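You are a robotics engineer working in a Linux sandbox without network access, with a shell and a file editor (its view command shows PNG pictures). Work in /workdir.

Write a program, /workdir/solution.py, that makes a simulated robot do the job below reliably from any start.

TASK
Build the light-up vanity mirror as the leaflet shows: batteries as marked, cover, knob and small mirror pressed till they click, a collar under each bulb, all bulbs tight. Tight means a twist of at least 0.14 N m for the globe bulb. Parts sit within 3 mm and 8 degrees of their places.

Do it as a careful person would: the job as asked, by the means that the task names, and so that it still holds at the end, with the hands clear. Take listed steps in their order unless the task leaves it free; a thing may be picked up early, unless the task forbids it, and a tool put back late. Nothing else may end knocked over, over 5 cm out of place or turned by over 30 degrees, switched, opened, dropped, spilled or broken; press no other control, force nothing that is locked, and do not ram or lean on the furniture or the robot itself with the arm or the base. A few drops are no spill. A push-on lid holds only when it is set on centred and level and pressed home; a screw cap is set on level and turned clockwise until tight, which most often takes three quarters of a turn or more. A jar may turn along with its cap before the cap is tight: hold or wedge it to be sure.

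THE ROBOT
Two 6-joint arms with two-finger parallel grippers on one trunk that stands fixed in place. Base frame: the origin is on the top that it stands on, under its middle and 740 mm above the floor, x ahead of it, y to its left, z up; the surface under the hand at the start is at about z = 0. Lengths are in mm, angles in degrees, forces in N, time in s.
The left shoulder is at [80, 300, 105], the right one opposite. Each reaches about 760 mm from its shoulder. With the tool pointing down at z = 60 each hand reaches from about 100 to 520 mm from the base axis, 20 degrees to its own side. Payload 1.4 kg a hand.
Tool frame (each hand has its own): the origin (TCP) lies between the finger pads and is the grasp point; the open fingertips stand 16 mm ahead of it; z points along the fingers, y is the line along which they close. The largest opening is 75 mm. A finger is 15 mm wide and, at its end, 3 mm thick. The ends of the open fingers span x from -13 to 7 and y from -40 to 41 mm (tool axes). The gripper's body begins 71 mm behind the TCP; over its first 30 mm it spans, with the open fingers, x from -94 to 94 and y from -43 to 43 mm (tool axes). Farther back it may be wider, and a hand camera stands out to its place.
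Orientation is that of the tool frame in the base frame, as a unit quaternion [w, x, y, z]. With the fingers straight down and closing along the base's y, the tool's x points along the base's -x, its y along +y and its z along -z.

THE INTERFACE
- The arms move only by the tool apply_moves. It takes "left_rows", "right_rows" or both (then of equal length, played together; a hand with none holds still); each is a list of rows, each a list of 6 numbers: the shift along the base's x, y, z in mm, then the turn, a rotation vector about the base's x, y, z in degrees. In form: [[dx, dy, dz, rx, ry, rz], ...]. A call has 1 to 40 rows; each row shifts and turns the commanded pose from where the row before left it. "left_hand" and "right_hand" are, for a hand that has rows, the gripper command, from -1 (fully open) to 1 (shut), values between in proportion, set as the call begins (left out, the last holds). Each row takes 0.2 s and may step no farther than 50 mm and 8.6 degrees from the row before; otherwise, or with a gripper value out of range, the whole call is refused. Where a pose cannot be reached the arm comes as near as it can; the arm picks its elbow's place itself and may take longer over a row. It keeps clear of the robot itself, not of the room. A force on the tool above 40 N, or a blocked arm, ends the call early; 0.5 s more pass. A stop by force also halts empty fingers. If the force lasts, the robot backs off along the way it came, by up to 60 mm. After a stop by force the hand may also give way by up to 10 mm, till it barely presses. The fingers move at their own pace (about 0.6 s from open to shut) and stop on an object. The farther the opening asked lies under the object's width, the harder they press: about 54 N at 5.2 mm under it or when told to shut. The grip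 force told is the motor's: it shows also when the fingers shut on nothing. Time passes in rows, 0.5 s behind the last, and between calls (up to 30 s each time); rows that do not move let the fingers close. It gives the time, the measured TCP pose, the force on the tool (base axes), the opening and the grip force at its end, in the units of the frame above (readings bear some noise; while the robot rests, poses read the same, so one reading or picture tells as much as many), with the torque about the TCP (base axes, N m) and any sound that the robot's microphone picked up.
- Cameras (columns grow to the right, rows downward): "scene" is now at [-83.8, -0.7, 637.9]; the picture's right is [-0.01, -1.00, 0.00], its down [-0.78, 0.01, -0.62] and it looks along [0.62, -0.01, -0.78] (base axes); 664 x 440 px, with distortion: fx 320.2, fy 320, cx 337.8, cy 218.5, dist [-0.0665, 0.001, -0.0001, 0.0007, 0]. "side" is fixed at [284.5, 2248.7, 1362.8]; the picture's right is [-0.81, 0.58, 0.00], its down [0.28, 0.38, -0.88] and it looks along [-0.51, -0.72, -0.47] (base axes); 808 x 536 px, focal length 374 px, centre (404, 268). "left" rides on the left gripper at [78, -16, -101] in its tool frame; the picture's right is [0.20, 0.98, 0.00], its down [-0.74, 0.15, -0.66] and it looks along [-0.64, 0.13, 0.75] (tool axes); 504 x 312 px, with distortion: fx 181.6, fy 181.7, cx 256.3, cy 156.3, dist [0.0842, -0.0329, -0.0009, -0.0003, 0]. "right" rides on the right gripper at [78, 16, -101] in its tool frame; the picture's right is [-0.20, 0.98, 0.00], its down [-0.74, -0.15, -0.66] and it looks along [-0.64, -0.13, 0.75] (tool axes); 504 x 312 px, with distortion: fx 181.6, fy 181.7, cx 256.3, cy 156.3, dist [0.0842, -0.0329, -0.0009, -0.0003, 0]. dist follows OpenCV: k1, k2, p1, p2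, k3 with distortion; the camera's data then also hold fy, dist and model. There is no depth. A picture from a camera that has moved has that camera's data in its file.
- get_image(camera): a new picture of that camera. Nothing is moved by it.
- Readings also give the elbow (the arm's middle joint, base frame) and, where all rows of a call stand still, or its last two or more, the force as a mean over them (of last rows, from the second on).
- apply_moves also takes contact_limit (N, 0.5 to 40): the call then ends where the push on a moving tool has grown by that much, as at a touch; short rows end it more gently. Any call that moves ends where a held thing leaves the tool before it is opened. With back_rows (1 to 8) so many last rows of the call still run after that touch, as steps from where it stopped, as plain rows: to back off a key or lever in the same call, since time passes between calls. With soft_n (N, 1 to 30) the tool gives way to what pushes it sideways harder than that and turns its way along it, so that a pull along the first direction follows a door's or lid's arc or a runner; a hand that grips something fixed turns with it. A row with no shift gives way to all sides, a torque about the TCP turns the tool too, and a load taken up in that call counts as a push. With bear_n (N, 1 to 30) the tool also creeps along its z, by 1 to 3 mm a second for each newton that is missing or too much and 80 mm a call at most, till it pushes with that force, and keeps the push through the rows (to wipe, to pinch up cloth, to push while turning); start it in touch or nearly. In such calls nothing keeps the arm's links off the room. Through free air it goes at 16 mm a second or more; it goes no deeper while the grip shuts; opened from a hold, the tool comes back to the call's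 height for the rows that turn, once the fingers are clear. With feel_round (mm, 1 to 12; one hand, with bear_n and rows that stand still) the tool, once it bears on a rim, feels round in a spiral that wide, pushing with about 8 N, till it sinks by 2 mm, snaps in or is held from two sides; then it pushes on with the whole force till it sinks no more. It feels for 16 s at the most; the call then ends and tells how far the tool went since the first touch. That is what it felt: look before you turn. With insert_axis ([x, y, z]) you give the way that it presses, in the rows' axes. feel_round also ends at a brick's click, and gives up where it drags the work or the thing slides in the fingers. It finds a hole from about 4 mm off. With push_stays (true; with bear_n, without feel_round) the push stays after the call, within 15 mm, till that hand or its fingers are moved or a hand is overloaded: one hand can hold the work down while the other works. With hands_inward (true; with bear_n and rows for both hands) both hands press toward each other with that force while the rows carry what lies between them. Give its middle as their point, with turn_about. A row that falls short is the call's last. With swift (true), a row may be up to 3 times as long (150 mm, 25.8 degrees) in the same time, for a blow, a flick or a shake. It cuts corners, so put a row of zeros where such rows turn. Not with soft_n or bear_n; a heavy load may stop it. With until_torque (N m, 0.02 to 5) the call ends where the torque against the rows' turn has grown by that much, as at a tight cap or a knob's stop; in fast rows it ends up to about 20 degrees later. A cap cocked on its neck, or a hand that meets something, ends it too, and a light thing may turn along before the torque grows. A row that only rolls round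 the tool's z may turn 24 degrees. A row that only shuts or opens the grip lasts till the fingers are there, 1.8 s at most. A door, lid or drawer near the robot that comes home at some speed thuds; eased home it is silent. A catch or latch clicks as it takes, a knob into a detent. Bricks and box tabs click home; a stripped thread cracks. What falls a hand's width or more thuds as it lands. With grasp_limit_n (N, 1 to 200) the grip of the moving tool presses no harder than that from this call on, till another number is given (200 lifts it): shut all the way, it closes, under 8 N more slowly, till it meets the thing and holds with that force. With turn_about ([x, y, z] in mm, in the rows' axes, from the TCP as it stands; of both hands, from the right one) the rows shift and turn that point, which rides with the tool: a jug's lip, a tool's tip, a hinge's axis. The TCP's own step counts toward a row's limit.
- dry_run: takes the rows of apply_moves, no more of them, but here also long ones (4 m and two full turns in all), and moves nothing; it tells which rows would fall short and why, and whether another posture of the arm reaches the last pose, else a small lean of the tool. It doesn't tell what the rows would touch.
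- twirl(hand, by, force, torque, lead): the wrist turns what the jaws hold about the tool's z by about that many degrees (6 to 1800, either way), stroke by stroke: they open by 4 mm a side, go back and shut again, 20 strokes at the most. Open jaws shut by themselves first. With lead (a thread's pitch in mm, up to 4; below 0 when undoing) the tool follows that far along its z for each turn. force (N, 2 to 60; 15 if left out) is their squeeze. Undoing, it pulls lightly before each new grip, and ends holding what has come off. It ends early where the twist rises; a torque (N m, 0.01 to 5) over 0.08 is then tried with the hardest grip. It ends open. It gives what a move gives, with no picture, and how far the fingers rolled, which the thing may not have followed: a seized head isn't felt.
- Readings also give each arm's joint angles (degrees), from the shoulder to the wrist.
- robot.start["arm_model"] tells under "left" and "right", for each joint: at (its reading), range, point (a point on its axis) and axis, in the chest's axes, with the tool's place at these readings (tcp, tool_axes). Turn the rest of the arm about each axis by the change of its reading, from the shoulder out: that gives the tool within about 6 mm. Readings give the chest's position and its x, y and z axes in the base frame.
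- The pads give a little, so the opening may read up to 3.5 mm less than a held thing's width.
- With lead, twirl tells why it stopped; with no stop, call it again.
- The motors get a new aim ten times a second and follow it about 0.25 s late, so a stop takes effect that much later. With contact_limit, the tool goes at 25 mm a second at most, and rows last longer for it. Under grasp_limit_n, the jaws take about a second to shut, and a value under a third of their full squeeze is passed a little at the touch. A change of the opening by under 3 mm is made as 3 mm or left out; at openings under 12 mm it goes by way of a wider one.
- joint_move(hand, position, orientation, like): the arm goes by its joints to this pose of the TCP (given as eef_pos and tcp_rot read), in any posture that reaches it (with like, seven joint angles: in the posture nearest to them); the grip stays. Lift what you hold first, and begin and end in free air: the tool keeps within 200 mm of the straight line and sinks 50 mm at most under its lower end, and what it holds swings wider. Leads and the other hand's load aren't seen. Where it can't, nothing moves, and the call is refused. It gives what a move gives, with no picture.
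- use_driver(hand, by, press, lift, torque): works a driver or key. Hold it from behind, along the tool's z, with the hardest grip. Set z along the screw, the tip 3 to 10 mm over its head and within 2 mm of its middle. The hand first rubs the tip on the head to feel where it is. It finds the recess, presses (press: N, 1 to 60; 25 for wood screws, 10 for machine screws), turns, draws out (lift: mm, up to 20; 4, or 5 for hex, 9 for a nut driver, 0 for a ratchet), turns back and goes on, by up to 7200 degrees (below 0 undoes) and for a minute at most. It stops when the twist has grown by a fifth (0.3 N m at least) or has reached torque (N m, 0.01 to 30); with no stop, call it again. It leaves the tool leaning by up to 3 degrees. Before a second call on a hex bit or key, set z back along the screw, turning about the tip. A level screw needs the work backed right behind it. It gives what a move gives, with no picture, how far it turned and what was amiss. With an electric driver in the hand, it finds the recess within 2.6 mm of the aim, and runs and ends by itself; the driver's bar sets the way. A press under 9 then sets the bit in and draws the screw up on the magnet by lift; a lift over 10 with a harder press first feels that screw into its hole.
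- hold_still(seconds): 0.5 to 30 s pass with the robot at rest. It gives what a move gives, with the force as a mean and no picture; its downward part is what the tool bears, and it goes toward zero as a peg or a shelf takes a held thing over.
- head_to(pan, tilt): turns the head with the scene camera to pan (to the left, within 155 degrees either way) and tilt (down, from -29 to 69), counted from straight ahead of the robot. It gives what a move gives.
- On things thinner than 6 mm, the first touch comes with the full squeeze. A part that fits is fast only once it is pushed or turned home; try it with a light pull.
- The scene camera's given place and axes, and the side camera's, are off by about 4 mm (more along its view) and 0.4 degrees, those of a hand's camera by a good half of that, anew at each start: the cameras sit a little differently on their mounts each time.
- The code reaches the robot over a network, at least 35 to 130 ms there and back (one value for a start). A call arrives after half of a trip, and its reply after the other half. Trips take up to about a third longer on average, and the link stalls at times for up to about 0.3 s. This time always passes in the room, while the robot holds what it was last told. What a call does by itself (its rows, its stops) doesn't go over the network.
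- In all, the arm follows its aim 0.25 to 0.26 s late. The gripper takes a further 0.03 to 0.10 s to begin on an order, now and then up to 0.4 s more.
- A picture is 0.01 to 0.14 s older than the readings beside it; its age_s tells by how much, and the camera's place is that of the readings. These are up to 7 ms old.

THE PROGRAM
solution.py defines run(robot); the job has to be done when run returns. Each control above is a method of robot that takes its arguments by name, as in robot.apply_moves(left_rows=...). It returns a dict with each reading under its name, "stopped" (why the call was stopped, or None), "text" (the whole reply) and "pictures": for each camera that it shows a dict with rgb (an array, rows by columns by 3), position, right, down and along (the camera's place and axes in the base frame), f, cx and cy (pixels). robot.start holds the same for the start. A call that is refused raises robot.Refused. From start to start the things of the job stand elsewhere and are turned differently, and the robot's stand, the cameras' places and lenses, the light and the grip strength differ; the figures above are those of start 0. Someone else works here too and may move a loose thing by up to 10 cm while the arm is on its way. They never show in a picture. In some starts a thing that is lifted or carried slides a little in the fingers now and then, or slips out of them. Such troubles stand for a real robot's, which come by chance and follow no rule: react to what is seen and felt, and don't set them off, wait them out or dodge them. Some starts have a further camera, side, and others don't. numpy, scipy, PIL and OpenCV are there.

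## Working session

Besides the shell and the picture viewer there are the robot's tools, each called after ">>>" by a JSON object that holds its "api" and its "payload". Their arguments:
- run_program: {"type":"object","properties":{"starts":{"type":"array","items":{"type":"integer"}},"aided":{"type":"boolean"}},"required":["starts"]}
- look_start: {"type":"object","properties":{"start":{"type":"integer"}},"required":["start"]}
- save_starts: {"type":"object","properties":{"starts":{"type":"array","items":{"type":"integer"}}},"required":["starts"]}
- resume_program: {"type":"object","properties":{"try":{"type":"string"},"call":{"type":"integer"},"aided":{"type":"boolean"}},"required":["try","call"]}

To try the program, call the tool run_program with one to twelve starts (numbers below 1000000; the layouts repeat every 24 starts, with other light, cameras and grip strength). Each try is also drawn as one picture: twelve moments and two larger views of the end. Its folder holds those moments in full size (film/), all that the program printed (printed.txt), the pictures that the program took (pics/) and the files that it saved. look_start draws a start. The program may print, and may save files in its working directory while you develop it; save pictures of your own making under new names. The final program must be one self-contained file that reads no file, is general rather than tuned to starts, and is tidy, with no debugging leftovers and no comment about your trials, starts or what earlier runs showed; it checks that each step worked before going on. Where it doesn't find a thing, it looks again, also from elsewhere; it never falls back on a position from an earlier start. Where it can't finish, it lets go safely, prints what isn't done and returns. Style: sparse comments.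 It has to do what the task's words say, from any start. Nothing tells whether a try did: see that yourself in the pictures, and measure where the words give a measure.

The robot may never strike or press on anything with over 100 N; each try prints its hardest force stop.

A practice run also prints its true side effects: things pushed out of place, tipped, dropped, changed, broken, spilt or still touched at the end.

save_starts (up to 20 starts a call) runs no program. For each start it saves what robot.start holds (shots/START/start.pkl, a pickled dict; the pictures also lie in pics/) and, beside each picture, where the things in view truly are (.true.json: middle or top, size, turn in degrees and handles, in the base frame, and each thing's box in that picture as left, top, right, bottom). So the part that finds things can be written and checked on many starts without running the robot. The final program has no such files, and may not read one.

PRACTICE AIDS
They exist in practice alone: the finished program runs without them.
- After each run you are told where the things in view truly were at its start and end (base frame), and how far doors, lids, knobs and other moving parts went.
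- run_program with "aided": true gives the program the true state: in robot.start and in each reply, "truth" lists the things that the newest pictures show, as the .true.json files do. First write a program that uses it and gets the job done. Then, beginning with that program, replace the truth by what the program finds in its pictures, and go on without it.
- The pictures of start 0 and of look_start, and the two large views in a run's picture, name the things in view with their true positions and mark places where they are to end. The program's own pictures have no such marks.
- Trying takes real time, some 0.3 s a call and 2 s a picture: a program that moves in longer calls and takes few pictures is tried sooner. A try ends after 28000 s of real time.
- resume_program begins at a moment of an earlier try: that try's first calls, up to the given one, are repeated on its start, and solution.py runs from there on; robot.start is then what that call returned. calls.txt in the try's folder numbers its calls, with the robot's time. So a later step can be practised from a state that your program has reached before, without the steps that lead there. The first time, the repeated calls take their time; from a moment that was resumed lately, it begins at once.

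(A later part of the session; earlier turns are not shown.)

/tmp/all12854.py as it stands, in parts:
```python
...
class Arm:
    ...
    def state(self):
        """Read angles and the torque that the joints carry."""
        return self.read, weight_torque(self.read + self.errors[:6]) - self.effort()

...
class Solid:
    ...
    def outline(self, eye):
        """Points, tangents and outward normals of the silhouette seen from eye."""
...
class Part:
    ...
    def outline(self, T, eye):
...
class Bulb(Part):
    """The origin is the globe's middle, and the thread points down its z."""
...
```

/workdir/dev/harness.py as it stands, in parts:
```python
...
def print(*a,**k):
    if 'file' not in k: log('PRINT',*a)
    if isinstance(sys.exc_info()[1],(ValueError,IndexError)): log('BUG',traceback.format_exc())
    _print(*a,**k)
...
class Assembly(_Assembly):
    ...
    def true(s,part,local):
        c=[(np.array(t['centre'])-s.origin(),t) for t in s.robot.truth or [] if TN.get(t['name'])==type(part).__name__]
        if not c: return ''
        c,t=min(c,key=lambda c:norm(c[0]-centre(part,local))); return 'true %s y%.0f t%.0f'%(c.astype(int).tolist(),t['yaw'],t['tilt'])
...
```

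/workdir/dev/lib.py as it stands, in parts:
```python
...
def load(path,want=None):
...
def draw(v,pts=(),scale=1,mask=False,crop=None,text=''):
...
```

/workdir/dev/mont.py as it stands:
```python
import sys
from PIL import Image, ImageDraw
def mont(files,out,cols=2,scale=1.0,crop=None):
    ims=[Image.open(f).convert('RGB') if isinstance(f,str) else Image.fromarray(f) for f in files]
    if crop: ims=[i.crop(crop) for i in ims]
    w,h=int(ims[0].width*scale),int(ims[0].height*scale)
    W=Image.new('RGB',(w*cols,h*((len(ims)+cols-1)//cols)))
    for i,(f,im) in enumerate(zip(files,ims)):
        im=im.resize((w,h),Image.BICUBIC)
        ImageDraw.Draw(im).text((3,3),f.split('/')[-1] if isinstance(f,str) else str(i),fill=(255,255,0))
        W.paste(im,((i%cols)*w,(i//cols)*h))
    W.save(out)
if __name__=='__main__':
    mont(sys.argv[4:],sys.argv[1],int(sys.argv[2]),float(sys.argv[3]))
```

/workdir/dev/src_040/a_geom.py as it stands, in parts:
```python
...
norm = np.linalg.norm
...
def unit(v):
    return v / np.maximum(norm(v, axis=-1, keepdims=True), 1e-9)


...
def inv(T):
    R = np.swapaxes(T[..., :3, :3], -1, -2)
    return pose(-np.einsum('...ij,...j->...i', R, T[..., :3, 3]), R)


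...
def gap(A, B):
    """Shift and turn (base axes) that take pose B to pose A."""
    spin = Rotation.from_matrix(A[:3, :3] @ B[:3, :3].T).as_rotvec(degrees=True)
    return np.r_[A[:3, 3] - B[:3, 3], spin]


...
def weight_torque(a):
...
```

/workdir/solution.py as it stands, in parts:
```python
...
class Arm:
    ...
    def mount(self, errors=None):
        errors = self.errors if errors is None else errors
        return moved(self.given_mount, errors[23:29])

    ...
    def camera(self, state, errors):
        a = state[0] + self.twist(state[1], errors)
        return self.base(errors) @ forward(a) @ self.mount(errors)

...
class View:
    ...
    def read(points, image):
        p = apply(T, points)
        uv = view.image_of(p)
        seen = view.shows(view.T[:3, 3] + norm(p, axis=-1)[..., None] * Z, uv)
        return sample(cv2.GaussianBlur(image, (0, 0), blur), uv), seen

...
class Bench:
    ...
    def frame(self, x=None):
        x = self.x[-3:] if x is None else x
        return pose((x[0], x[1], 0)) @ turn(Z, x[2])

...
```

```bash
cd /workdir; cmp solution.py dev/solution_040.py && echo "solution.py = tested build"; sed -n 78,136p src/a_geom.py; cat > dev/s1.py <<'EOF'
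exec(open('dev/lib.py').read())
rows=[]
for path in sorted(glob.glob('runs/03[4-9]_*')+glob.glob('runs/04[34]_*')):
    if not os.path.exists(path+'/log.pkl'): continue
    try: D,B,V=load(path,lambda d:False)
    except Exception as e: print(path,e); continue
    for d in D['views']:
        if d['local'] is None or d['state'][0][2]>-38 or d['quality'][0]<40 or d.get('frame') is None: continue
        a=B.arms[d['h']=='right']; m=a.camera(d['state'],a.errors); true=B.frame()@d['local'] 
        if norm((B.frame()-d['frame'])[:2,3])>3: continue
        g=gap(true@inv(a.mount()),m@inv(a.mount())); r=unit(((m@inv(a.mount()))-a.foot)[:3,3]*[1,1,0]); t=np.cross(Z,r)
        rows.append((path[5:],d['n'],d['h'][0],d['state'][0],np.r_[g[:3]@r,g[:3]@t,g[2],g[3:]@r,g[3:]@t,g[5]],weight_torque(d['state'][0]+a.errors[:6])-d['state'][1]))
np.set_printoptions(precision=1)
for r in sorted(rows,key=lambda r:r[3][2])[:60]: print(*r)
print(len(rows))
EOF
python dev/s1.py
```

```text
solution.py = tested build
CHAIN = [((0, 0, 0), Z), ((20, 0, 105), Y), ((0, 0, 264), Y), ((245, 0, 60), Y),
         ((74, 0, 0), Z), ((0, 0, 0), X)]
AXES = np.array([axis for _, axis in CHAIN])
FLANGE = pose((166.3, 0, -44), [[0, 0, 1], [0, 1, 0], [-1, 0, 0]])
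LOW = np.array([-145, -88, -70, -88, -88, -118.])
HIGH = np.array([145, 118, 85, 88, 88, 118.])
MASSES = [(1, 1.47, (0, 0, 132)), (2, .98, (122, 0, 30)), (3, .47, (37, 0, 0)),
          (4, .4, (40, 0, 0)), (5, .75, (71, 0, -4))]


def links(a):
    """Frames of the six joints and of the tool, in the arm's own base."""
    a = np.asarray(a, float)
    T, frames = np.eye(4), []
    for i, (offset, axis) in enumerate(CHAIN):
        T = T @ pose(offset) @ turn(axis, a[..., i])
        frames.append(T)
    return np.stack(frames + [T @ FLANGE], -3)


def forward(a):
    return links(a)[..., 6, :, :]


def inverse(T):
    """Joint angles for tool poses; NaN where the arm is too short."""
    T = T @ inv(FLANGE)
    w = T[..., :3, 3]
    a1 = heading(w)
    M = (turn(Z, -a1) @ T)[..., :3, :3]
    pitch = np.arctan2(-M[..., 2, 0], M[..., 0, 0]) % (2 * np.pi)
    pitch = np.where(pitch > 1.25 * np.pi, pitch - 2 * np.pi, pitch)
    a5 = np.arcsin(np.clip(M[..., 1, 0], -1, 1))
    a6 = np.arctan2(-M[..., 1, 2], M[..., 1, 1])
    r = np.hypot(w[..., 0], w[..., 1]) - 20 - 74 * np.cos(pitch)
    h = w[..., 2] - 105 + 74 * np.sin(pitch)
    upper, fore = 264, np.hypot(245, 60)
    c = (r * r + h * h - upper ** 2 - fore ** 2) / (2 * upper * fore)
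    bend = np.arccos(np.where(abs(c) <= 1, c, np.nan))
    a2 = np.arctan2(r, h) - np.arctan2(fore * np.sin(bend), upper + fore * np.cos(bend))
    a3 = bend - np.arctan2(245, 60)
    return np.stack([a1, *np.degrees([a2, a3, pitch - a2 - a3, a5, a6])], -1)


def jacobian(a):
    """Tool shift (mm) and turn (degrees) for a degree of each joint."""
    F = links(a)
    axes = np.einsum('kij,kj->ki', F[:6, :3, :3], AXES)
    return np.vstack([np.radians(np.cross(axes, F[6, :3, 3] - F[:6, :3, 3])).T, axes.T])


def weight_torque(a):
    F = links(a)
    axes = np.einsum('kij,kj->ki', F[:6, :3, :3], AXES)
    torque = np.zeros(6)
    for link, mass, centre in MASSES:
        lever = apply(F[link], [centre]) - F[:link + 1, :3, 3]
        torque[:link + 1] += mass * 9.81e-3 * (np.cross(lever, -Z) * axes[:link + 1]).sum(1)
    return torque
044_start75 209 l [-66.4  51.7 -60.4  79.4   1.6  -4.8] [ 0.4  0.3 -4.1  0.2  0.5  0.1] [-0.4 -0.8  0.7 -0.   0.1 -0.1]
035_start54 88 l [-58.1  53.5 -60.1  81.7   3.3 -76.2] [-1.   0.9 -1.9 -0.   0.1  0.3] [-0.6  0.8  0.4  0.   0.1 -0.1]
036_start63 264 r [ 58.1  55.8 -57.5  78.5   3.7  -0.3] [-3.6  2.8 -0.9  0.1  0.3 -0.1] [-0.4  1.6 -0.7  0.   0.  -0.1]
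034_start18 584 l [ 44.2  49.  -57.4  83.2  17.6 -45.9] [-3.9 -0.3  0.1  0.5 -0.6  0.2] [ 0.   1.3 -0.7  0.1 -0.  -0. ]
044_start95 306 l [ 43.2  47.9 -56.   84.2  26.8 -60.9] [-8.1 -6.  -2.   0.2  0.3 -0.8] [ 0.3  0.8  0.3  0.5 -0.1 -0.1]
043_start95 150 l [ 43.   47.8 -55.9  84.3  27.1 -61. ] [-6.7 -6.2 -3.3  0.4  0.4 -0.6] [ 0.7  1.7 -0.7  0.5 -0.1 -0.1]
036_start62 591 r [ 31.9  47.7 -54.3  86.6  24.4 -63.9] [-1.3  1.4 -0.6 -0.  -0.3 -0.2] [ 0.3  1.4 -0.7  0.1 -0.1 -0. ]
044_start95 308 l [ 44.1  48.8 -54.1  83.9  26.3 -60.3] [-7.1 -5.4 -1.7  0.1  0.2 -0.7] [ 0.2  1.   0.4 -0.  -0.   0. ]
035_start54 95 l [-58.2  55.1 -53.1  73.8   3.4 -77.1] [-0.9 -0.1 -2.  -0.1  0.3  0.2] [-0.1  0.7  0.4  0.   0.  -0. ]
036_start63 262 r [ 58.7  51.3 -52.4  75.6   3.2   0.5] [-1.4  0.6 -0.6 -0.1  0.1 -0.2] [ 0.2  0.9  0.7 -0.  -0.   0. ]
034_start11 701 l [-35.2  45.  -50.   84.3  12.5 -69.9] [-3.  -0.7 -3.   0.3 -0.   0.1] [ 0.4  1.1 -0.7  0.5 -0.1 -0. ]
034_start18 572 l [ 44.3  46.8 -49.6  77.5  17.7 -45.8] [-3.4 -0.8  0.6  0.4 -0.4  0.1] [ 0.3  0.6  0.3  0.   0.1 -0.1]
036_start63 270 r [ 58.3  52.6 -47.5  71.    3.5  -0.4] [ 0.   0.2 -0.2 -0.1  0.2  0.1] [ 0.2  0.8 -0.4 -0.1 -0.1 -0.1]
036_start63 559 l [-38.1  44.4 -47.2  86.4  22.7 -71.7] [-0.7  0.4 -1.   0.4  0.  -0.1] [-0.5  1.2 -0.7  0.1  0.2 -0.1]
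035_start54 574 l [-37.6  44.  -47.1  86.3  21.7 -82.6] [ 1.  -2.7  0.9  1.4  1.4  1.5] [ 0.1  1.2 -0.7  0.1 -0.1 -0.1]
034_start18 574 l [ 44.7  46.3 -46.2  74.9  16.5 -46. ] [-3.1 -0.1  0.   0.3 -0.4  0.2] [ 0.4 -1.3  0.7 -0.1 -0.1 -0. ]
036_start63 761 r [ 47.2  40.9 -45.7  83.   19.5 -76.1] [-1.4  0.3 -0.4 -0.2 -0.3 -0.2] [ 0.3  1.6 -0.7  0.7  0.1 -0.1]
036_start60 104 r [ 78.1  47.3 -45.3  74.1  -8.2 -17.4] [ 0.7 -1.1 -0.8  0.   0.1  0. ] [ 0.3  0.9 -0.1 -0.  -0.1  0. ]
035_start54 90 l [-58.4  52.3 -44.8  68.9   2.8 -77.5] [ 0.3  1.7  0.  -0.  -0.2  0.4] [-0.3  0.2 -0.4 -0.  -0.  -0.1]
034_start20 570 r [ 30.6  40.4 -43.   85.5  17.6 -76. ] [-1.1  1.4 -0.6  0.4 -0.1  0.1] [ 0.3  0.6 -0.   0.3 -0.1 -0.1]
035_start50 168 l [-68.6  45.6 -42.5  65.   -8.7  21.3] [ 0.6 -0.5  0.6  0.   0.1 -0.2] [-0.5  0.8 -0.3  0.  -0.1  0.1]
035_start50 367 l [-59.3  44.8 -42.3  74.3   1.  -12.6] [ 1.6 -0.5 -0.2 -0.1  0.1 -0.3] [-0.4  1.1 -0.5  0.  -0.   0.1]
035_start50 380 l [-59.4  44.4 -42.3  74.7   2.2 -13. ] [ 1.9  0.8 -0.4  0.1  0.3 -0. ] [ 0.2  1.2 -0.7  0.1 -0.   0. ]
034_start11 131 r [ 66.8  46.6 -42.2  58.6  12.9 -15.7] [-0.9  2.3  0.2  0.2 -0.2  0.5] [ 0.2  1.1 -0.7  0.1 -0.  -0. ]
044_start95 310 l [ 43.5  45.2 -42.   75.1  26.7 -60.8] [-2.8 -1.2 -0.4 -0.  -0.1 -0.2] [ 0.1 -1.1 -0.4 -0.   0.1 -0. ]
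034_start7 548 r [ 30.8  40.2 -42.   86.6  16.3 -74.6] [-2.3  1.3 -0.7 -0.1  0.1 -0.1] [ 0.6  1.1 -0.1  0.1  0.1 -0.1]
035_start54 411 r [ 47.6  44.  -41.3  74.7   3.7 -14.4] [-0.4 -0.7  0.8  0.1  0.   0.1] [-0.1  1.2 -0.7  0.1 -0.   0. ]
034_start11 509 r [ 45.7  44.6 -41.1  76.8   5.  -10.5] [-0.4  1.9  1.   0.1  0.1  0.3] [ 0.1  1.3 -0.7  0.1  0.  -0. ]
036_start58 384 r [ 31.4  44.2 -40.8  82.9  10.2 -52.9] [ 0.4  1.2 -0.3 -0.  -0.1  0.1] [ 0.   0.5  0.7 -0.   0.  -0. ]
036_start62 99 r [ 73.6  46.9 -40.7  69.7 -13.6 -23.7] [ 1.5  0.8 -0.2  0.2 -0.1 -0.2] [ 0.3  1.2 -0.7 -0.  -0.1 -0.1]
034_start11 498 r [ 46.   45.3 -40.4  75.9   5.2 -10.6] [-0.6 -0.5  1.2  0.1  0.1 -0.1] [-0.2  1.1 -0.  -0.   0.  -0. ]
036_start58 588 r [ 25.9  40.7 -40.1  86.3  25.6 -72.5] [-0.4  0.4 -0.3  0.  -0.2  0.1] [-0.5  1.3 -0.7  0.1  0.1 -0.1]
036_start62 486 l [-64.5  37.3 -40.1  73.9  -1.1  -2.9] [-1.7  0.6 -2.2  0.2  0.1 -0.3] [-0.3  1.  -0.7 -0.   0.   0. ]
035_start50 580 r [ 27.7  37.  -40.1  86.7  17.7 -76.9] [-1.8  0.1  0.3  0.1 -0.   0. ] [-0.3  1.3 -0.6  0.1  0.1 -0.1]
043_start95 103 l [ 37.6  45.3 -40.   81.1  13.  106.5] [-2.   0.1 -0.6  0.3  0.3  0.2] [-0.1  1.3 -0.7  0.1  0.   0. ]
044_start95 312 l [ 50.8  43.8 -39.8  74.2 -20.9  78. ] [-2.3 -0.7  0.  -0.1 -0.2 -0.1] [ 0.1  1.2 -0.5  0.1 -0.   0.1]
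043_start95 195 l [ 51.4  44.7 -39.8  73.4 -21.8  78.1] [-1.4 -0.3 -0.6 -0.1  0.   0.2] [ 0.4  1.3 -0.7  0.   0.1  0.1]
036_start62 248 r [ 51.6  45.1 -39.3  77.5   2.    3.3] [ 0.5  1.  -0.4 -0.1  0.1 -0.3] [ 0.4  1.1 -0.7  0.1 -0.   0.1]
035_start50 182 l [-68.1  42.2 -39.2  61.8  -8.9  20.8] [ 0.4 -1.1 -0.1 -0.   0.  -0.4] [ 0.   1.1 -0.3  0.1 -0.   0. ]
044_start95 322 l [ 50.5  43.7 -39.   73.6 -20.4  78.2] [-2.  -0.  -0.1 -0.1 -0.2 -0. ] [ 0.3  1.  -0.3  0.1 -0.1  0.1]
035_start54 400 r [ 47.7  43.5 -38.9  72.9   4.1 -14.4] [-0.3 -1.   0.8  0.1  0.   0.3] [ 0.3  1.  -0.6  0.1  0.  -0.1]
036_start60 594 r [ 40.2  39.1 -38.8  86.4  15.8 -83. ] [ 0.3 -1.  -0.6  0.2 -0.2 -0.1] [ 0.2  1.2 -0.7  0.1 -0.1 -0.1]
034_start20 104 r [ 71.6  46.4 -38.7  74.5  -8.5 -14.2] [ 0.3  1.3 -0.   0.  -0.1 -0. ] [ 0.3  0.8 -0.1 -0.  -0.1  0. ]
044_start95 317 l [ 50.5  43.5 -38.7  73.4 -20.5  77.9] [-1.9  0.1  0.  -0.1 -0.2  0. ] [ 0.5  1.2 -0.7  0.1 -0.1  0.1]
036_start58 373 r [ 31.6  43.7 -38.7  81.6   9.9 -52.3] [ 0.7  0.8 -0.3 -0.  -0.2  0.2] [ 0.4  1.1 -0.7  0.   0.1 -0.1]
035_start53 138 r [ 68.5  43.1 -38.5  73.8   3.3 -20. ] [ 0.7  0.3 -0.3 -0.2 -0.3 -0.4] [ 0.4  1.3 -0.7  0.   0.   0. ]
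036_start60 106 r [ 77.9  45.5 -38.4  68.5  -7.4 -18.1] [-0.1 -0.4 -0.5  0.2 -0.   0.2] [-0.  -1.6  0.7 -0.1  0.1 -0.1]
044_start75 216 l [-66.2  44.5 -38.3  63.3   1.2  -4.5] [ 0.5 -0.4 -1.7  0.1  0.2 -0.2] [-0.1  1.  -0.6  0.   0.   0. ]
034_start11 106 r [ 66.6  45.8 -38.2  54.8  13.9 -16.9] [-0.4  1.3  0.4  0.1 -0.3  0.2] [ 0.7  0.5  0.7 -0.1  0.1 -0. ]
043_start95 45 r [ 58.6  54.5 -38.1  -3.   41.1  85.2] [ 0.3 -1.5 -0.  -0.   0.   0.2] [ 0.4  0.6  0.6 -0.1 -0.1  0.1]
50
```

```bash
cd /workdir && cat > dev/s2.py <<'EOF'
exec(open('dev/lib.py').read())
ns=eval(sys.argv[2])
D,B,V=load(sys.argv[1],lambda d:d['n'] in ns)
ims=[]
for n in ns:
    v=V[n]; L=v.T@v.fits[0][1]; p=Bulb(L)
    im=draw(v,[(p.outline(L,v.T[:3,3])[0],(255,0,0))],1)
    im=np.array(im)[::-1,::-1].copy(); cv2.putText(im,'%d J3 %.0f %.2f %s'%(n,v.state[0][2],v.fits[0][2],v.local is not None),(4,16),0,.6,(255,255,0),2); ims.append(im)
while len(ims)%4: ims.append(0*ims[0])
Image.fromarray(np.vstack([np.hstack(ims[i:i+4]) for i in range(0,len(ims),4)])).save('v/a.png')
EOF
python dev/s2.py runs/044_start95 "[153,155,166,176,184,194,196,227,236,252,262,264]"
```

```text
(no output)
```

View /workdir/v/a.png

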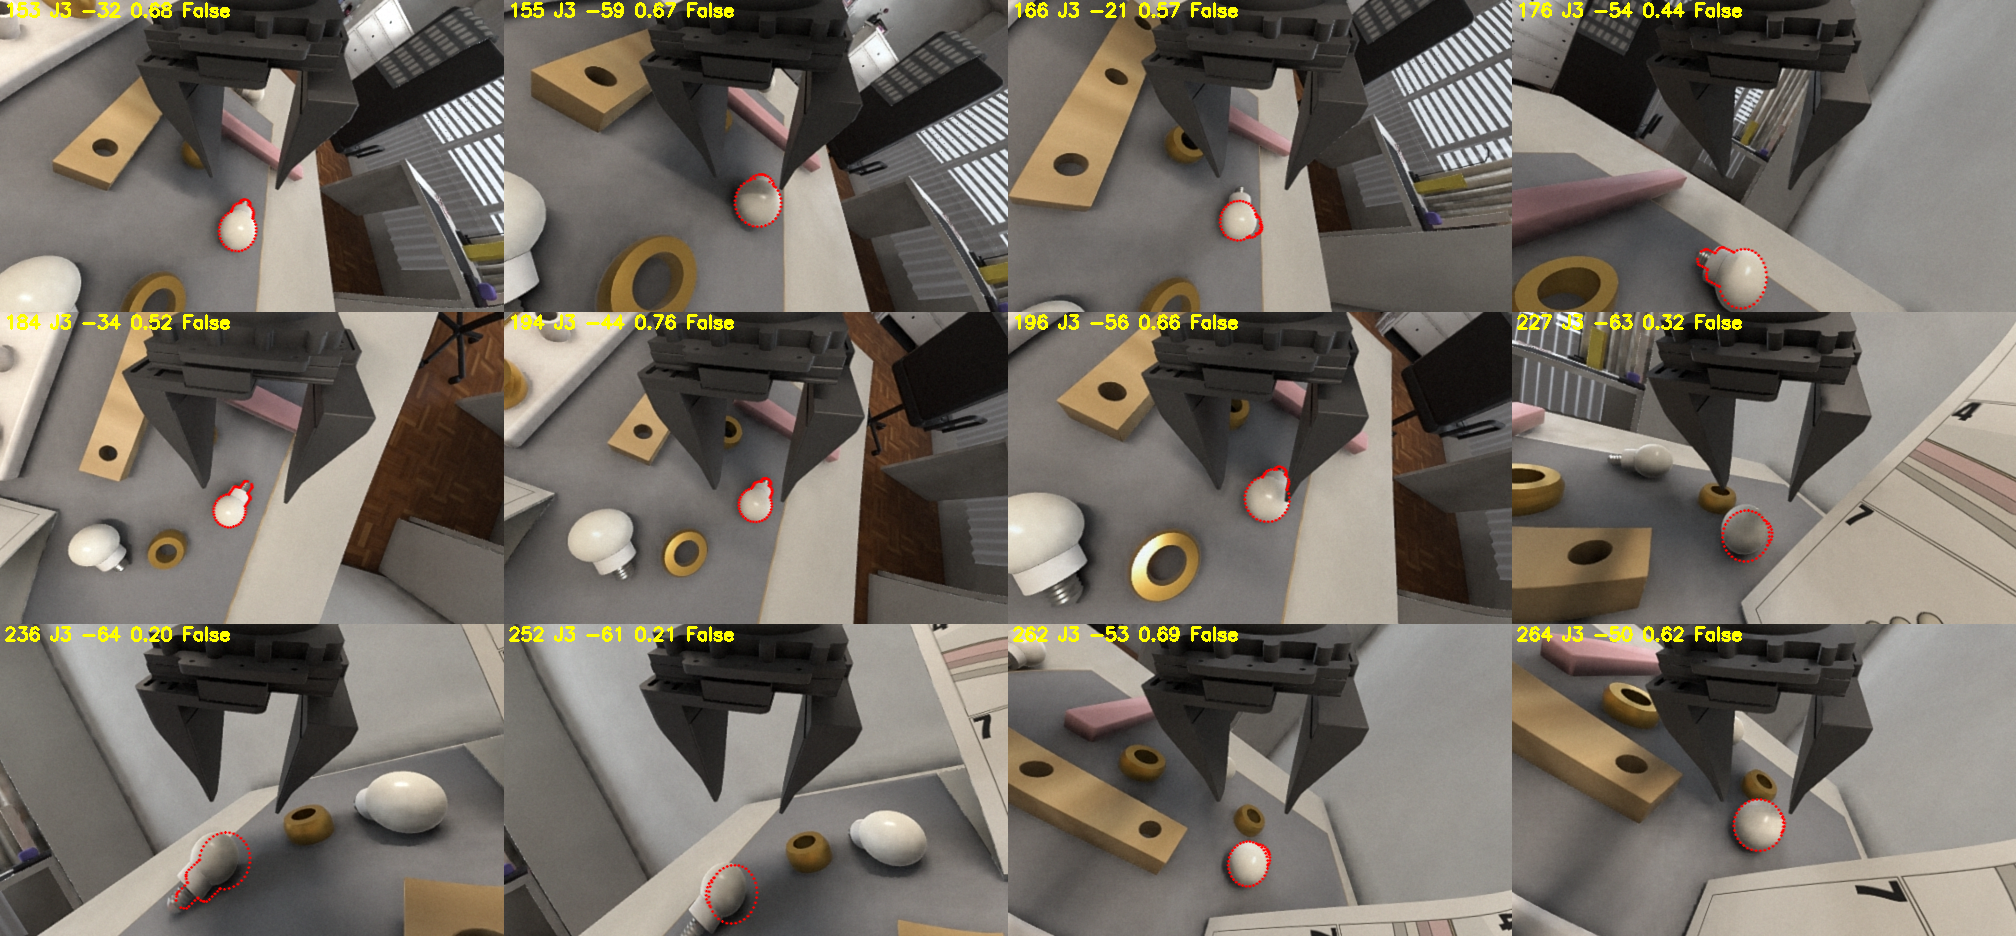

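```bash
cd /workdir; ls; ls src dev/src_040; diff -r src dev/src_040; wc -l solution.py; ls runs | tail -20
```

```text
dev
log.txt
pics
runs
shots
solution.py
src
start0
v
dev/src_040:
a_geom.py
b_arm.py
c_room.py
d_sight.py
e_parts.py
e_pfind.py
f_bench.py
f_find.py
g_plan.py
h_hands.py
i_job.py

src:
a_geom.py
b_arm.py
c_room.py
d_sight.py
e_parts.py
e_pfind.py
f_bench.py
f_find.py
g_plan.py
h_hands.py
i_job.py
diff -r src/e_parts.py dev/src_040/e_parts.py
159,168c159,160
<         usual = [family(tilts, [0], 0, 12, 0, 40, 60), family(tilts[4:12], (0, 25, -25), 0, 5.5, 7, 40, 49),
<                  family((74, 88, 102), [0], 36, 4, 12, 12.8, 24), family((74, -104, -116), [0], 25, 3, 12, 25.5, 35)]
<         if not self.failures:
<             return usual
<         # Far off only a few slants reach, but the globe can be pinched from any side that spares the neck.
<         spin, pitch, roll = combinations(range(0, 360, 10), range(29, 60, 3), range(-120, 121, 15))
<         G = pose(R=self.T[:3, :3].T) @ turn(Z, spin) @ turn(Y, -pitch) @ DOWN @ turn(Z, roll) @ pose((-1.6, 0, -10.5))
<         finger = FINGER + [0, 20, 0, 0]
<         spare = clearance(carried(G, np.vstack([finger, finger * [1, -1, 1, 1]])), self.shape[1:], False)
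<         return usual + [Grasp(G[spare > -2], 16 - 3 * np.minimum(spare[spare > -2], 2), 40, 51)]
---
>         return [family(tilts, [0], 0, 12, 0, 40, 60), family(tilts[4:12], (0, 25, -25), 0, 5.5, 7, 40, 49),
>                 family((74, 88, 102), [0], 36, 4, 12, 12.8, 24), family((74, -104, -116), [0], 25, 3, 12, 25.5, 35)]
diff -r src/h_hands.py dev/src_040/h_hands.py
353,357c353
<         # The arm's error changes with its posture, so it is measured anew on the way down.
<         for height in (25, 0):
<             self.go(arm, inv(arm.fix) @ raised(poses()[0], height), 8)
<             arm.fix = np.eye(4)
<             self.sight(arm, False)
---
>         self.go(arm, inv(arm.fix) @ poses()[0], 8)
361c357,358
<             self.sight(arm, False)
---
>             if count > 8:
>                 self.sight(arm, False)
diff -r src/i_job.py dev/src_040/i_job.py
43c43
<             if parts[0].failures > (2 if parts[0].stem else 1):
---
>             if parts[0].failures > 1:
2121 solution.py
039_start53
039_start72
039_start88
039_start94
040_start73
040_start75
040_start76
040_start80
041_start81
041_start85
041_start89
041_start93
042_start74
042_start77
042_start90
042_start95
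043_start75
043_start95
044_start75
044_start95
```

```bash
cd /workdir; cat src/h_hands.py
```

```text
# ------------------------------------------------------- taking and setting down

class Handler(Planner):
    def grip(self, arm, opening, force=200):
        arm.send([arm.command], grasp_limit_n=force, **{f'{arm.name}_hand': 1 - min(75, opening) / 37.5})

    def go(self, arm, T, step=14, **options):
        path = arm.straight(T)
        if arm.margin(path).min() < -3:
            raise Trouble('out of reach')
        return arm.glide(path, step, rest=1, **options)

    def above(self, arm, T, height, lift=away, ease=0):
        """Joint angles as near to this height over T as the arm reaches; ease trades height for margin."""
        heights = np.linspace(height, 10, 16)
        a = arm.solve(np.array([lift(T, h) for h in heights]))
        margin = arm.margin(a)
        if margin.max() < 1:
            raise Trouble('out of reach')
        return a[np.where(margin > 1, heights + ease * np.minimum(margin, 9), 0).argmax()]

    def rise(self, arm, height, lift=away, step=10):
        arm.learn(self.go(arm, arm.tool(self.above(arm, arm.tool(), height, lift)), step))

    def holds(self, arm):
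        return abs(arm.opening - arm.held.grasp.width) < 2.5 + .05 * arm.held.grasp.width

    def weigh(self, arm, view, clear=True):
        """Fit where the held part sits in the hand; it may have slid down or turned between the pads."""
        part, near = arm.held, copy.copy(view)
        if not self.holds(arm):
            raise Trouble(f'the {part.name} slipped out')
        near.T, down = arm.mount(), -arm.tool()[2, :3] * [1, 0, 1]
        ray = unit(part.guess[:3, 3] - near.T[:3, 3])
        spread = np.diag([1, 1.3, 1, 2, part.wobble, 2]) ** 2
        spread[:3, :3] += 1.5 ** 2 * np.outer(ray, ray) + 3 ** 2 * np.outer(down, down)
        fits = [fit_part(part, part.T, [near], part.guess, spread, (4, 3, 2, 2))]
        if clear:
            shifts = np.array([k * down + x * X for k in range(-3, 13) for x in (-2, 0, 2)])
            spins = np.outer([0, 3, -3, 6, -6, 10, -10, 15, -15, 21, -21, 28, -28, 36, -36], Y)
            fits += [fit_part(part, T, [near], pose(part.guess[:3, 3], T[:3, :3]), spread, (3, 2, 2))
                     for T in promising(part, part.guess, near, shifts, spins)]

        def merit(fit):
            step = gap(fit[0], part.guess)
            return fit[1] - .02 * np.sqrt(step @ np.linalg.solve(spread, step))
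        part.T, share = max(fits, key=merit)
        if clear and part.stem and share < .52:
            fits = [fit_part(part, T, [near], T, (1, 1, 1, 4, 4, 4), (4, 3, 2)) for T in swivels(part.T, near)]
            fits = [fit for fit in fits if fit[1] > max(.48, share + .08)] or [(part.T, share)]
            part.T = max(fits, key=lambda fit: fit[1] - .001 * angle(fit[0][:3, 2], part.guess[:3, 2]))[0]
        if clear:
            part.guess = part.T

    def spot(self, part, view):
        """Make sure that the part lies about where it was thought to, and follow it."""
        before, score, others = part.T, part.score, [p for p in self.parts if p is not part and not p.holder]
        view.block(p.spheres(None) for p in others if p.score > .5 and not p.overlaps(part))
        if view.shows(part.outline(before, view.T[:3, 3])[0]).mean() < .4:
            return
        self.examine(part, [view], (5, 3, 2))
        rivals = self.detect(before[:3, 3] + spots((-25, 0, 25), (-25, 0, 25), 0), [view], [type(part)])
        for T in neck_poses(part.T[:3, 3], [view], self.ground()) if part.stem else ():
            rivals.append(Bulb(T))
            self.examine(rivals[-1], [view], (5, 3, 2))
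        for rival in rivals:
            if rival.score > part.score + .06 and not any(map(rival.overlaps, others)):
                part.T, part.score = rival.T, rival.score
        if part.score < min(.45, .17 + .1 * part.failures):
            # A part that was missed here and then found again only lies in the hand's shadow.
            if any(norm(p - before[:3, 3]) < 15 for p in self.missed):
                part.T, part.score = before, score
                return
            self.missed.append(before[:3, 3])
            self.mislay(part, before)
            raise Trouble(f'the {part.name} is gone')
        twins = part.T @ part.twins
        part.T = twins[np.einsum('kij,ij->k', twins[:, :3, :3], before[:3, :3]).argmax()]
        change = gap(part.T, before)
        if norm(change[:3]) > 16 + 20 * view.vagueness() or norm(change[3:]) > 18:
            raise Trouble(f'the {part.name} lies otherwise')

    def mislay(self, part, T):
        self.parts.remove(part)
        self.suspects.append(T[:3, 3])

    def pinch(self, arm, part, grasp):
        """Shut on the part, and not on the rails that it may lie between."""
        T = part.T @ grasp.T
        for attempt in range(7):
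            self.go(arm, T, 7)
            short = gap(arm.tool(), T)[2]
            if short > 4:
                self.snags.append(T)
                self.go(arm, away(T, short + 5), 6)
                if attempt > 2 or short > 25:
                    break
                T = raised(part.T @ grasp.T, 1.5 + 1.5 * attempt) @ pose(self.random.uniform(-2.5, 2.5) * Y)
                continue
            self.grip(arm, 0, 8)
            extra = arm.opening - grasp.width
            if -.06 * grasp.width < extra < 2.5:
                return self.grip(arm, 0, part.grip)
            self.grip(arm, grasp.spread)
            if not isinstance(part, Battery):
                break
            T = raised(T, 2 if extra > 0 else -2.5)
            self.go(arm, away(T, 8), 6)
        self.suspects.append(part.T[:3, 3])
        raise Trouble(f'no hold on the {part.name}')

    def pick(self, arm, part, grasp):
        self.park(self.other(arm))
        arm.resync()
        self.travel(arm, self.above(arm, part.T @ grasp.T, 85, ease=3))
        self.grip(arm, grasp.spread)
        self.spot(part, self.look(arm))
        arm.learn(self.go(arm, arm.tool(self.above(arm, part.T @ grasp.T, 28))))
        self.spot(part, self.look(arm))
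        self.pinch(arm, part, grasp)
        part.grasp = grasp
        part.origin, part.T = (part.T, arm.tool()), inv(arm.tool()) @ part.T
        part.T[1, 3] = 0
        part.guess, part.holder, arm.held = part.T, arm, part
        self.rise(arm, 35, raised)
        self.weigh(arm, self.look(arm))

    def let_go(self, arm):
        part = arm.held
        arm.send([arm.aim(arm.angles())] * 2)
        self.grip(arm, arm.opening + 3.5)
        self.grip(arm, arm.opening + 6)
        part.T, part.holder, arm.held = arm.tool() @ part.T, None, None

    def lay(self, arm, goal):
        part = arm.held
        tool = goal @ inv(part.T)
        self.travel(arm, self.above(arm, tool, 25, raised))
        part.origin = goal, tool
        self.weigh(arm, self.look(arm))
        if norm(gap(tool @ part.T, goal)[3:]) > 30:
            raise Trouble(f'the {part.name} has turned in the fingers')
        self.go(arm, raised(goal, -.5) @ inv(part.T), 5)
        self.let_go(arm)
        part.T = goal
        self.rise(arm, 45, step=8)

    def put_back(self, arm):
        part, (place, tool) = arm.held, arm.held.origin
        lowest = lambda T: (carried(T, part.balls) @ [0, 0, 1, -1]).min()
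        self.travel(arm, self.above(arm, tool, 35, raised))
        self.go(arm, raised(tool, lowest(place) - lowest(tool @ part.T) + .5), 5)
        self.let_go(arm)
        self.suspects.append(place[:3, 3])
        self.rise(arm, 45, step=8)

    def drag(self, part):
        """Draw a part that can't be grasped to a handier spot, with the shut fingertips on top of it."""
        arm = self.nearest(part.T)
        if self.face(arm, part.T[:3, 3], (150, 350)):
            self.spot(part, self.look(arm))
        arm, T, shift = self.drag_plan(part)
        self.park(self.other(arm))
        self.suspects += [part.T[:3, 3], part.T[:3, 3] + shift]
        self.grip(arm, 0, 20)
        arm.resync()
        self.travel(arm, self.above(arm, T, 30))
        self.go(arm, raised(T, -1), 6)
        for end in (T, pose(shift) @ T):
            self.go(arm, raised(end, -1), 7, push=-3.5 * Z)
        self.rise(arm, 45)
        self.grip(arm, 60)

    def sight(self, arm, clear=True):
        """Look at the frame and the held part, and note how far off the arm's own idea is."""
        view = self.look(arm)
        if view.local is None and clear and view.quality[1] > 40:
            self.doubt(4, 1.5)
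            if not self.register(view, 5):
                self.register(view, 14)
        if view.local is not None or clear:
            arm.fix = view.T @ inv(arm.tool() @ arm.mount())
        if arm.held:
            self.weigh(arm, view, clear)
        return view

    def reframe(self):
        """Look at the whole frame from one side after another, until its place is beyond doubt."""
        near, seen = self.nearest(self.frame()), False
        for arm in (near, near, self.other(near)) * 2:
            if self.face(arm, self.frame()[:3, 3] + 30 * Z + self.random.normal(0, 20, 3), (300, 420), 50):
                view = self.look(arm)
                if not view.sure or view.quality[0] < .6 * view.quality[1]:
                    self.doubt(8, 2)
                    if not self.register(view):
                        self.find_frame(view)
                if view.sure:
                    return
                seen = seen or view.local is not None
        if not seen:
            raise Trouble('the mirror frame is not to be seen')

    def hover(self, arm, T, height, lift=away):
        """Go above a tool pose in the frame's axes; look from farther off if the frame can't be made out there."""
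        for attempt in range(2):
            if attempt:
                self.reframe()
                self.park(self.other(arm))
            self.travel(arm, self.above(arm, self.frame() @ T, height, lift))
            view = self.sight(arm)
            if view.local is not None or view.quality[1] <= 40:
                return

    def seen(self, arm):
        """The held part's pose in the frame's axes."""
        return inv(self.frame()) @ arm.fix @ arm.tool() @ arm.held.T

    def tool_for(self, arm, wanted):
        return inv(arm.fix) @ self.frame() @ wanted @ inv(arm.held.T)

    def peck(self, arm, aim):
        """Hover over the aim, then come down by the shoulder alone so that no other joint slips."""
        miss = np.zeros(3)
        for _ in range(6):
            a = arm.solve(self.tool_for(arm, pose(-.3 * miss - arm.bias) @ aim))
            if arm.margin(a) < -1:
                raise Trouble('out of reach')
            way = self.frame()[:3, :3].T @ jacobian(a)[:3, 1]
            swing = np.eye(6)[1] / -way[2]
            arm.glide([a - 4.5 * swing], 3, rest=1)
            miss = gap(self.seen(arm), aim)[:3]
            miss, height = miss - way * miss[2] / way[2], miss[2]
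            arm.bias = np.clip(arm.bias + .2 * miss, -5, 5)
            if norm(miss) < .9:
                break
        arm.glide([arm.angles() + (height + 7.5) * swing], 2.5, rest=1)

    def depth(self, arm):
        """Look how far the held part's highest end is above its lodging."""
        self.sight(arm, False)
        part, T = arm.held, self.seen(arm)
        return T[2, 3] + part.span * abs(T[2, 0]) - part.lodge

    def sink(self, arm, goal, offset, bias):
        """Follow the part down past the rim; tells whether it is lodged."""
        part = arm.held
        for attempt in range(3):
            self.go(arm, self.tool_for(arm, pose(offset + (part.lodge - part.seat - 2) * Z) @ goal), 3, push=-2 * Z)
            height, T = self.depth(arm) - max(0, bias), self.seen(arm)
            offset, drop = gap(T, goal)[:3] * [1, 1, 0], part.rim - part.lodge
            if not part.stem or norm(offset) > 8 or height > drop - 1.5:
                return height < drop / 2 and norm(offset) < 8
            if height < 2.2 + .4 * attempt and norm(offset) < 4.5:
                return True
            # The thread's tip is in the socket's mouth, so the globe's offset tells how the bulb leans.
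            tip = np.degrees(np.cross(T[:3, 2], unit(offset + part.stem * Z)))
            part.T = part.guess = part.T @ inv(T) @ moved(T, np.r_[0, 0, 0, tip])
            offset = 0 * offset
        return False

    def insert(self, arm, goal):
        """Lower the held part into its seat, trying wherever it most likely is until it passes the rim."""
        part, arm.bias = arm.held, np.zeros(3)
        top = raised(goal, part.rim - part.seat)
        self.hover(arm, top @ inv(part.T), 22, raised)
        arm.learn(self.go(arm, self.tool_for(arm, raised(top, 9)), 6))
        eye = inv(self.frame()) @ self.sight(arm, False).T
        ray, ahead = unit((self.seen(arm) - eye)[:3, 3]), np.cross((self.seen(arm) @ inv(part.T))[:3, 1], Z)
        doubt = 1.7 ** 2 * np.outer(ray, ray) + (part.stem / 22) ** 2 * np.outer(ahead, ahead) + .7 ** 2 * np.eye(3)
        mean, grid = np.zeros(3), spots(*[np.arange(-7, 7.1, .5)] * 2, 0)
        fits = lambda offsets: np.exp(-norm((offsets @ goal[:3, :3])[..., :2] / part.slack, axis=-1) ** 4)
        near, untried, levels, blocked = fits(grid[:, None] - grid), np.ones(len(grid)), [], 0
        for attempt in range(20):
            d = (grid - mean)[:, :2]
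            aim = grid[(near @ (untried * (1 + (d @ np.linalg.inv(doubt[:2, :2]) * d).sum(1) / 4) ** -3)).argmax()]
            self.peck(arm, pose(aim + mean[2] * Z) @ top)
            landed = gap(self.seen(arm), top)[:3]
            blocked += landed[2] > 7 or norm((landed - aim)[:2]) > 9
            if blocked > 2:
                self.suspects.append((self.frame() @ goal)[:3, 3])
                raise Trouble(f'something is in the way of the {part.name}')
            if landed[2] < np.percentile(levels or [-.5], 70) - 1.5:
                if self.sink(arm, goal, landed * [1, 1, 0], mean[2]):
                    break
                slope = self.seen(arm)[:3, 0]
                if isinstance(part, Cover) and abs(slope[2]) > .025:
                    untried[(grid - landed * [1, 1, 0]) @ slope * np.sign(slope[2]) < 1.5] *= .3
                self.go(arm, self.tool_for(arm, pose(landed * [1, 1, 0] + 5 * Z) @ top), 4)
            else:
                if not levels:
                    gain = doubt[2] / (doubt[2, 2] + .6 ** 2)
                    mean, doubt = gain * np.clip(landed[2], -1.5, 4), doubt - np.outer(gain, doubt[2])
                levels.append(landed[2])
            untried *= (1 - .7 * fits(grid - landed)) * (1 - .3 * fits(grid - aim))
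            if attempt % 5 == 4:
                self.go(arm, self.tool_for(arm, raised(top, 12)), 6)
                arm.resync()
                self.sight(arm)
        else:
            raise Trouble(f'the {part.name} does not go in')
        if self.lean(part, self.seen(arm)) > 9 + part.stem / 8:
            raise Trouble(f'the {part.name} has turned in the fingers')

    def lean(self, part, T):
        return abs(90 - angle(T[:3, 0], Z)) if isinstance(part, Battery) else angle(T[:3, 2], Z)

    def press(self, arm):
        """Push down harder and harder until it clicks."""
        force = 6
        while force < 32 and not arm.clicked:
            force += 4.5
            arm.send([arm.aim(arm.angles(), 0, -f * Z) for f in (force - 2, force, force)])
        arm.send([arm.aim(arm.angles(), 0, -f * Z) for f in (force / 2, 0)])

    def tap(self, arm, part):
        """Press a part with the shut fingertips; tells whether it clicked."""
        spin, tilt = combinations(range(0, 360, 15), (0, 12, -12, 24, -24))
        T = (self.frame() @ pose((*part.place[:2, 3], part.lodge + part.half))
             @ turn(Z, spin) @ turn(Y, tilt) @ DOWN @ pose((-2, 0, -16)))
        cost = self.rate(arm, part, T, 0, 20) + .05 * norm(np.nan_to_num(arm.solve(T)) - arm.angles(), axis=1)
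        arm.clicked = False
        if np.isfinite(cost.min()):
            T = T[cost.argmin()]
            self.grip(arm, 0, 20)
            arm.resync()
            self.travel(arm, self.above(arm, T, 14, raised))
            self.go(arm, raised(T, -2), 4)
            self.press(arm)
            self.rise(arm, 45, raised)
            self.grip(arm, 60)
        return arm.clicked

    def stroke(self, arm, T):
        """Sweep through the poses; gives the twist that the wrist holds at the end."""
        a = arm.solve(inv(arm.fix) @ T)
        if arm.margin(a).min() < -3:
            raise Trouble('out of reach')
        arm.glide(a, rest=1)
        return arm.reply[f'{arm.name}_wrist_torque'][2]

    def screw(self, part):
        """Turn the bulb in until the pinching pads slip at a twist well over the one asked."""
        (merit, G), arm = max(((self.sweep_plan(arm, part), arm) for arm in self.arms), key=lambda o: o[0][0])
        if G is None:
            raise Trouble('no room to turn the bulb')
        poses = lambda count=len(G): self.frame() @ part.sitting() @ G[(len(G) - count) // 2:][:count]
        self.park(self.other(arm))
        arm.resync()
        self.grip(arm, 54)
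        self.hover(arm, part.sitting() @ G[0], 50)
        # The arm's error changes with its posture, so it is measured anew on the way down.
        for height in (25, 0):
            self.go(arm, inv(arm.fix) @ raised(poses()[0], height), 8)
            arm.fix = np.eye(4)
            self.sight(arm, False)
        idle, force, firm = np.clip(self.stroke(arm, poses()), 0, .08), 19, 0
        while firm < 2 and part.turned < 1.6 * THREAD:
            count = min(len(G), max(8, (THREAD - part.turned) // 5 + 1))
            self.sight(arm, False)
            back = norm((inv(arm.fix) @ poses() - arm.tool())[:, :3, :3], axis=(1, 2)).argmin()
            self.stroke(arm, poses()[(len(G) - count) // 2:back + 1][::-1])
            self.grip(arm, 0, force)
            if abs(arm.opening - part.width) > 4:
                raise Trouble('no hold on the bulb')
            part.turned += 5 * (count - 1)
            twist = self.stroke(arm, poses(count)) - idle
            firm = firm + 1 if twist > 1.3 * TIGHT and part.turned > THREAD else 0
            if not firm and part.turned > 1.15 * THREAD:
                force = min(30, 1.1 * force)
            self.grip(arm, 52)
        self.rise(arm, 50, step=8)
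        return firm == 2
```

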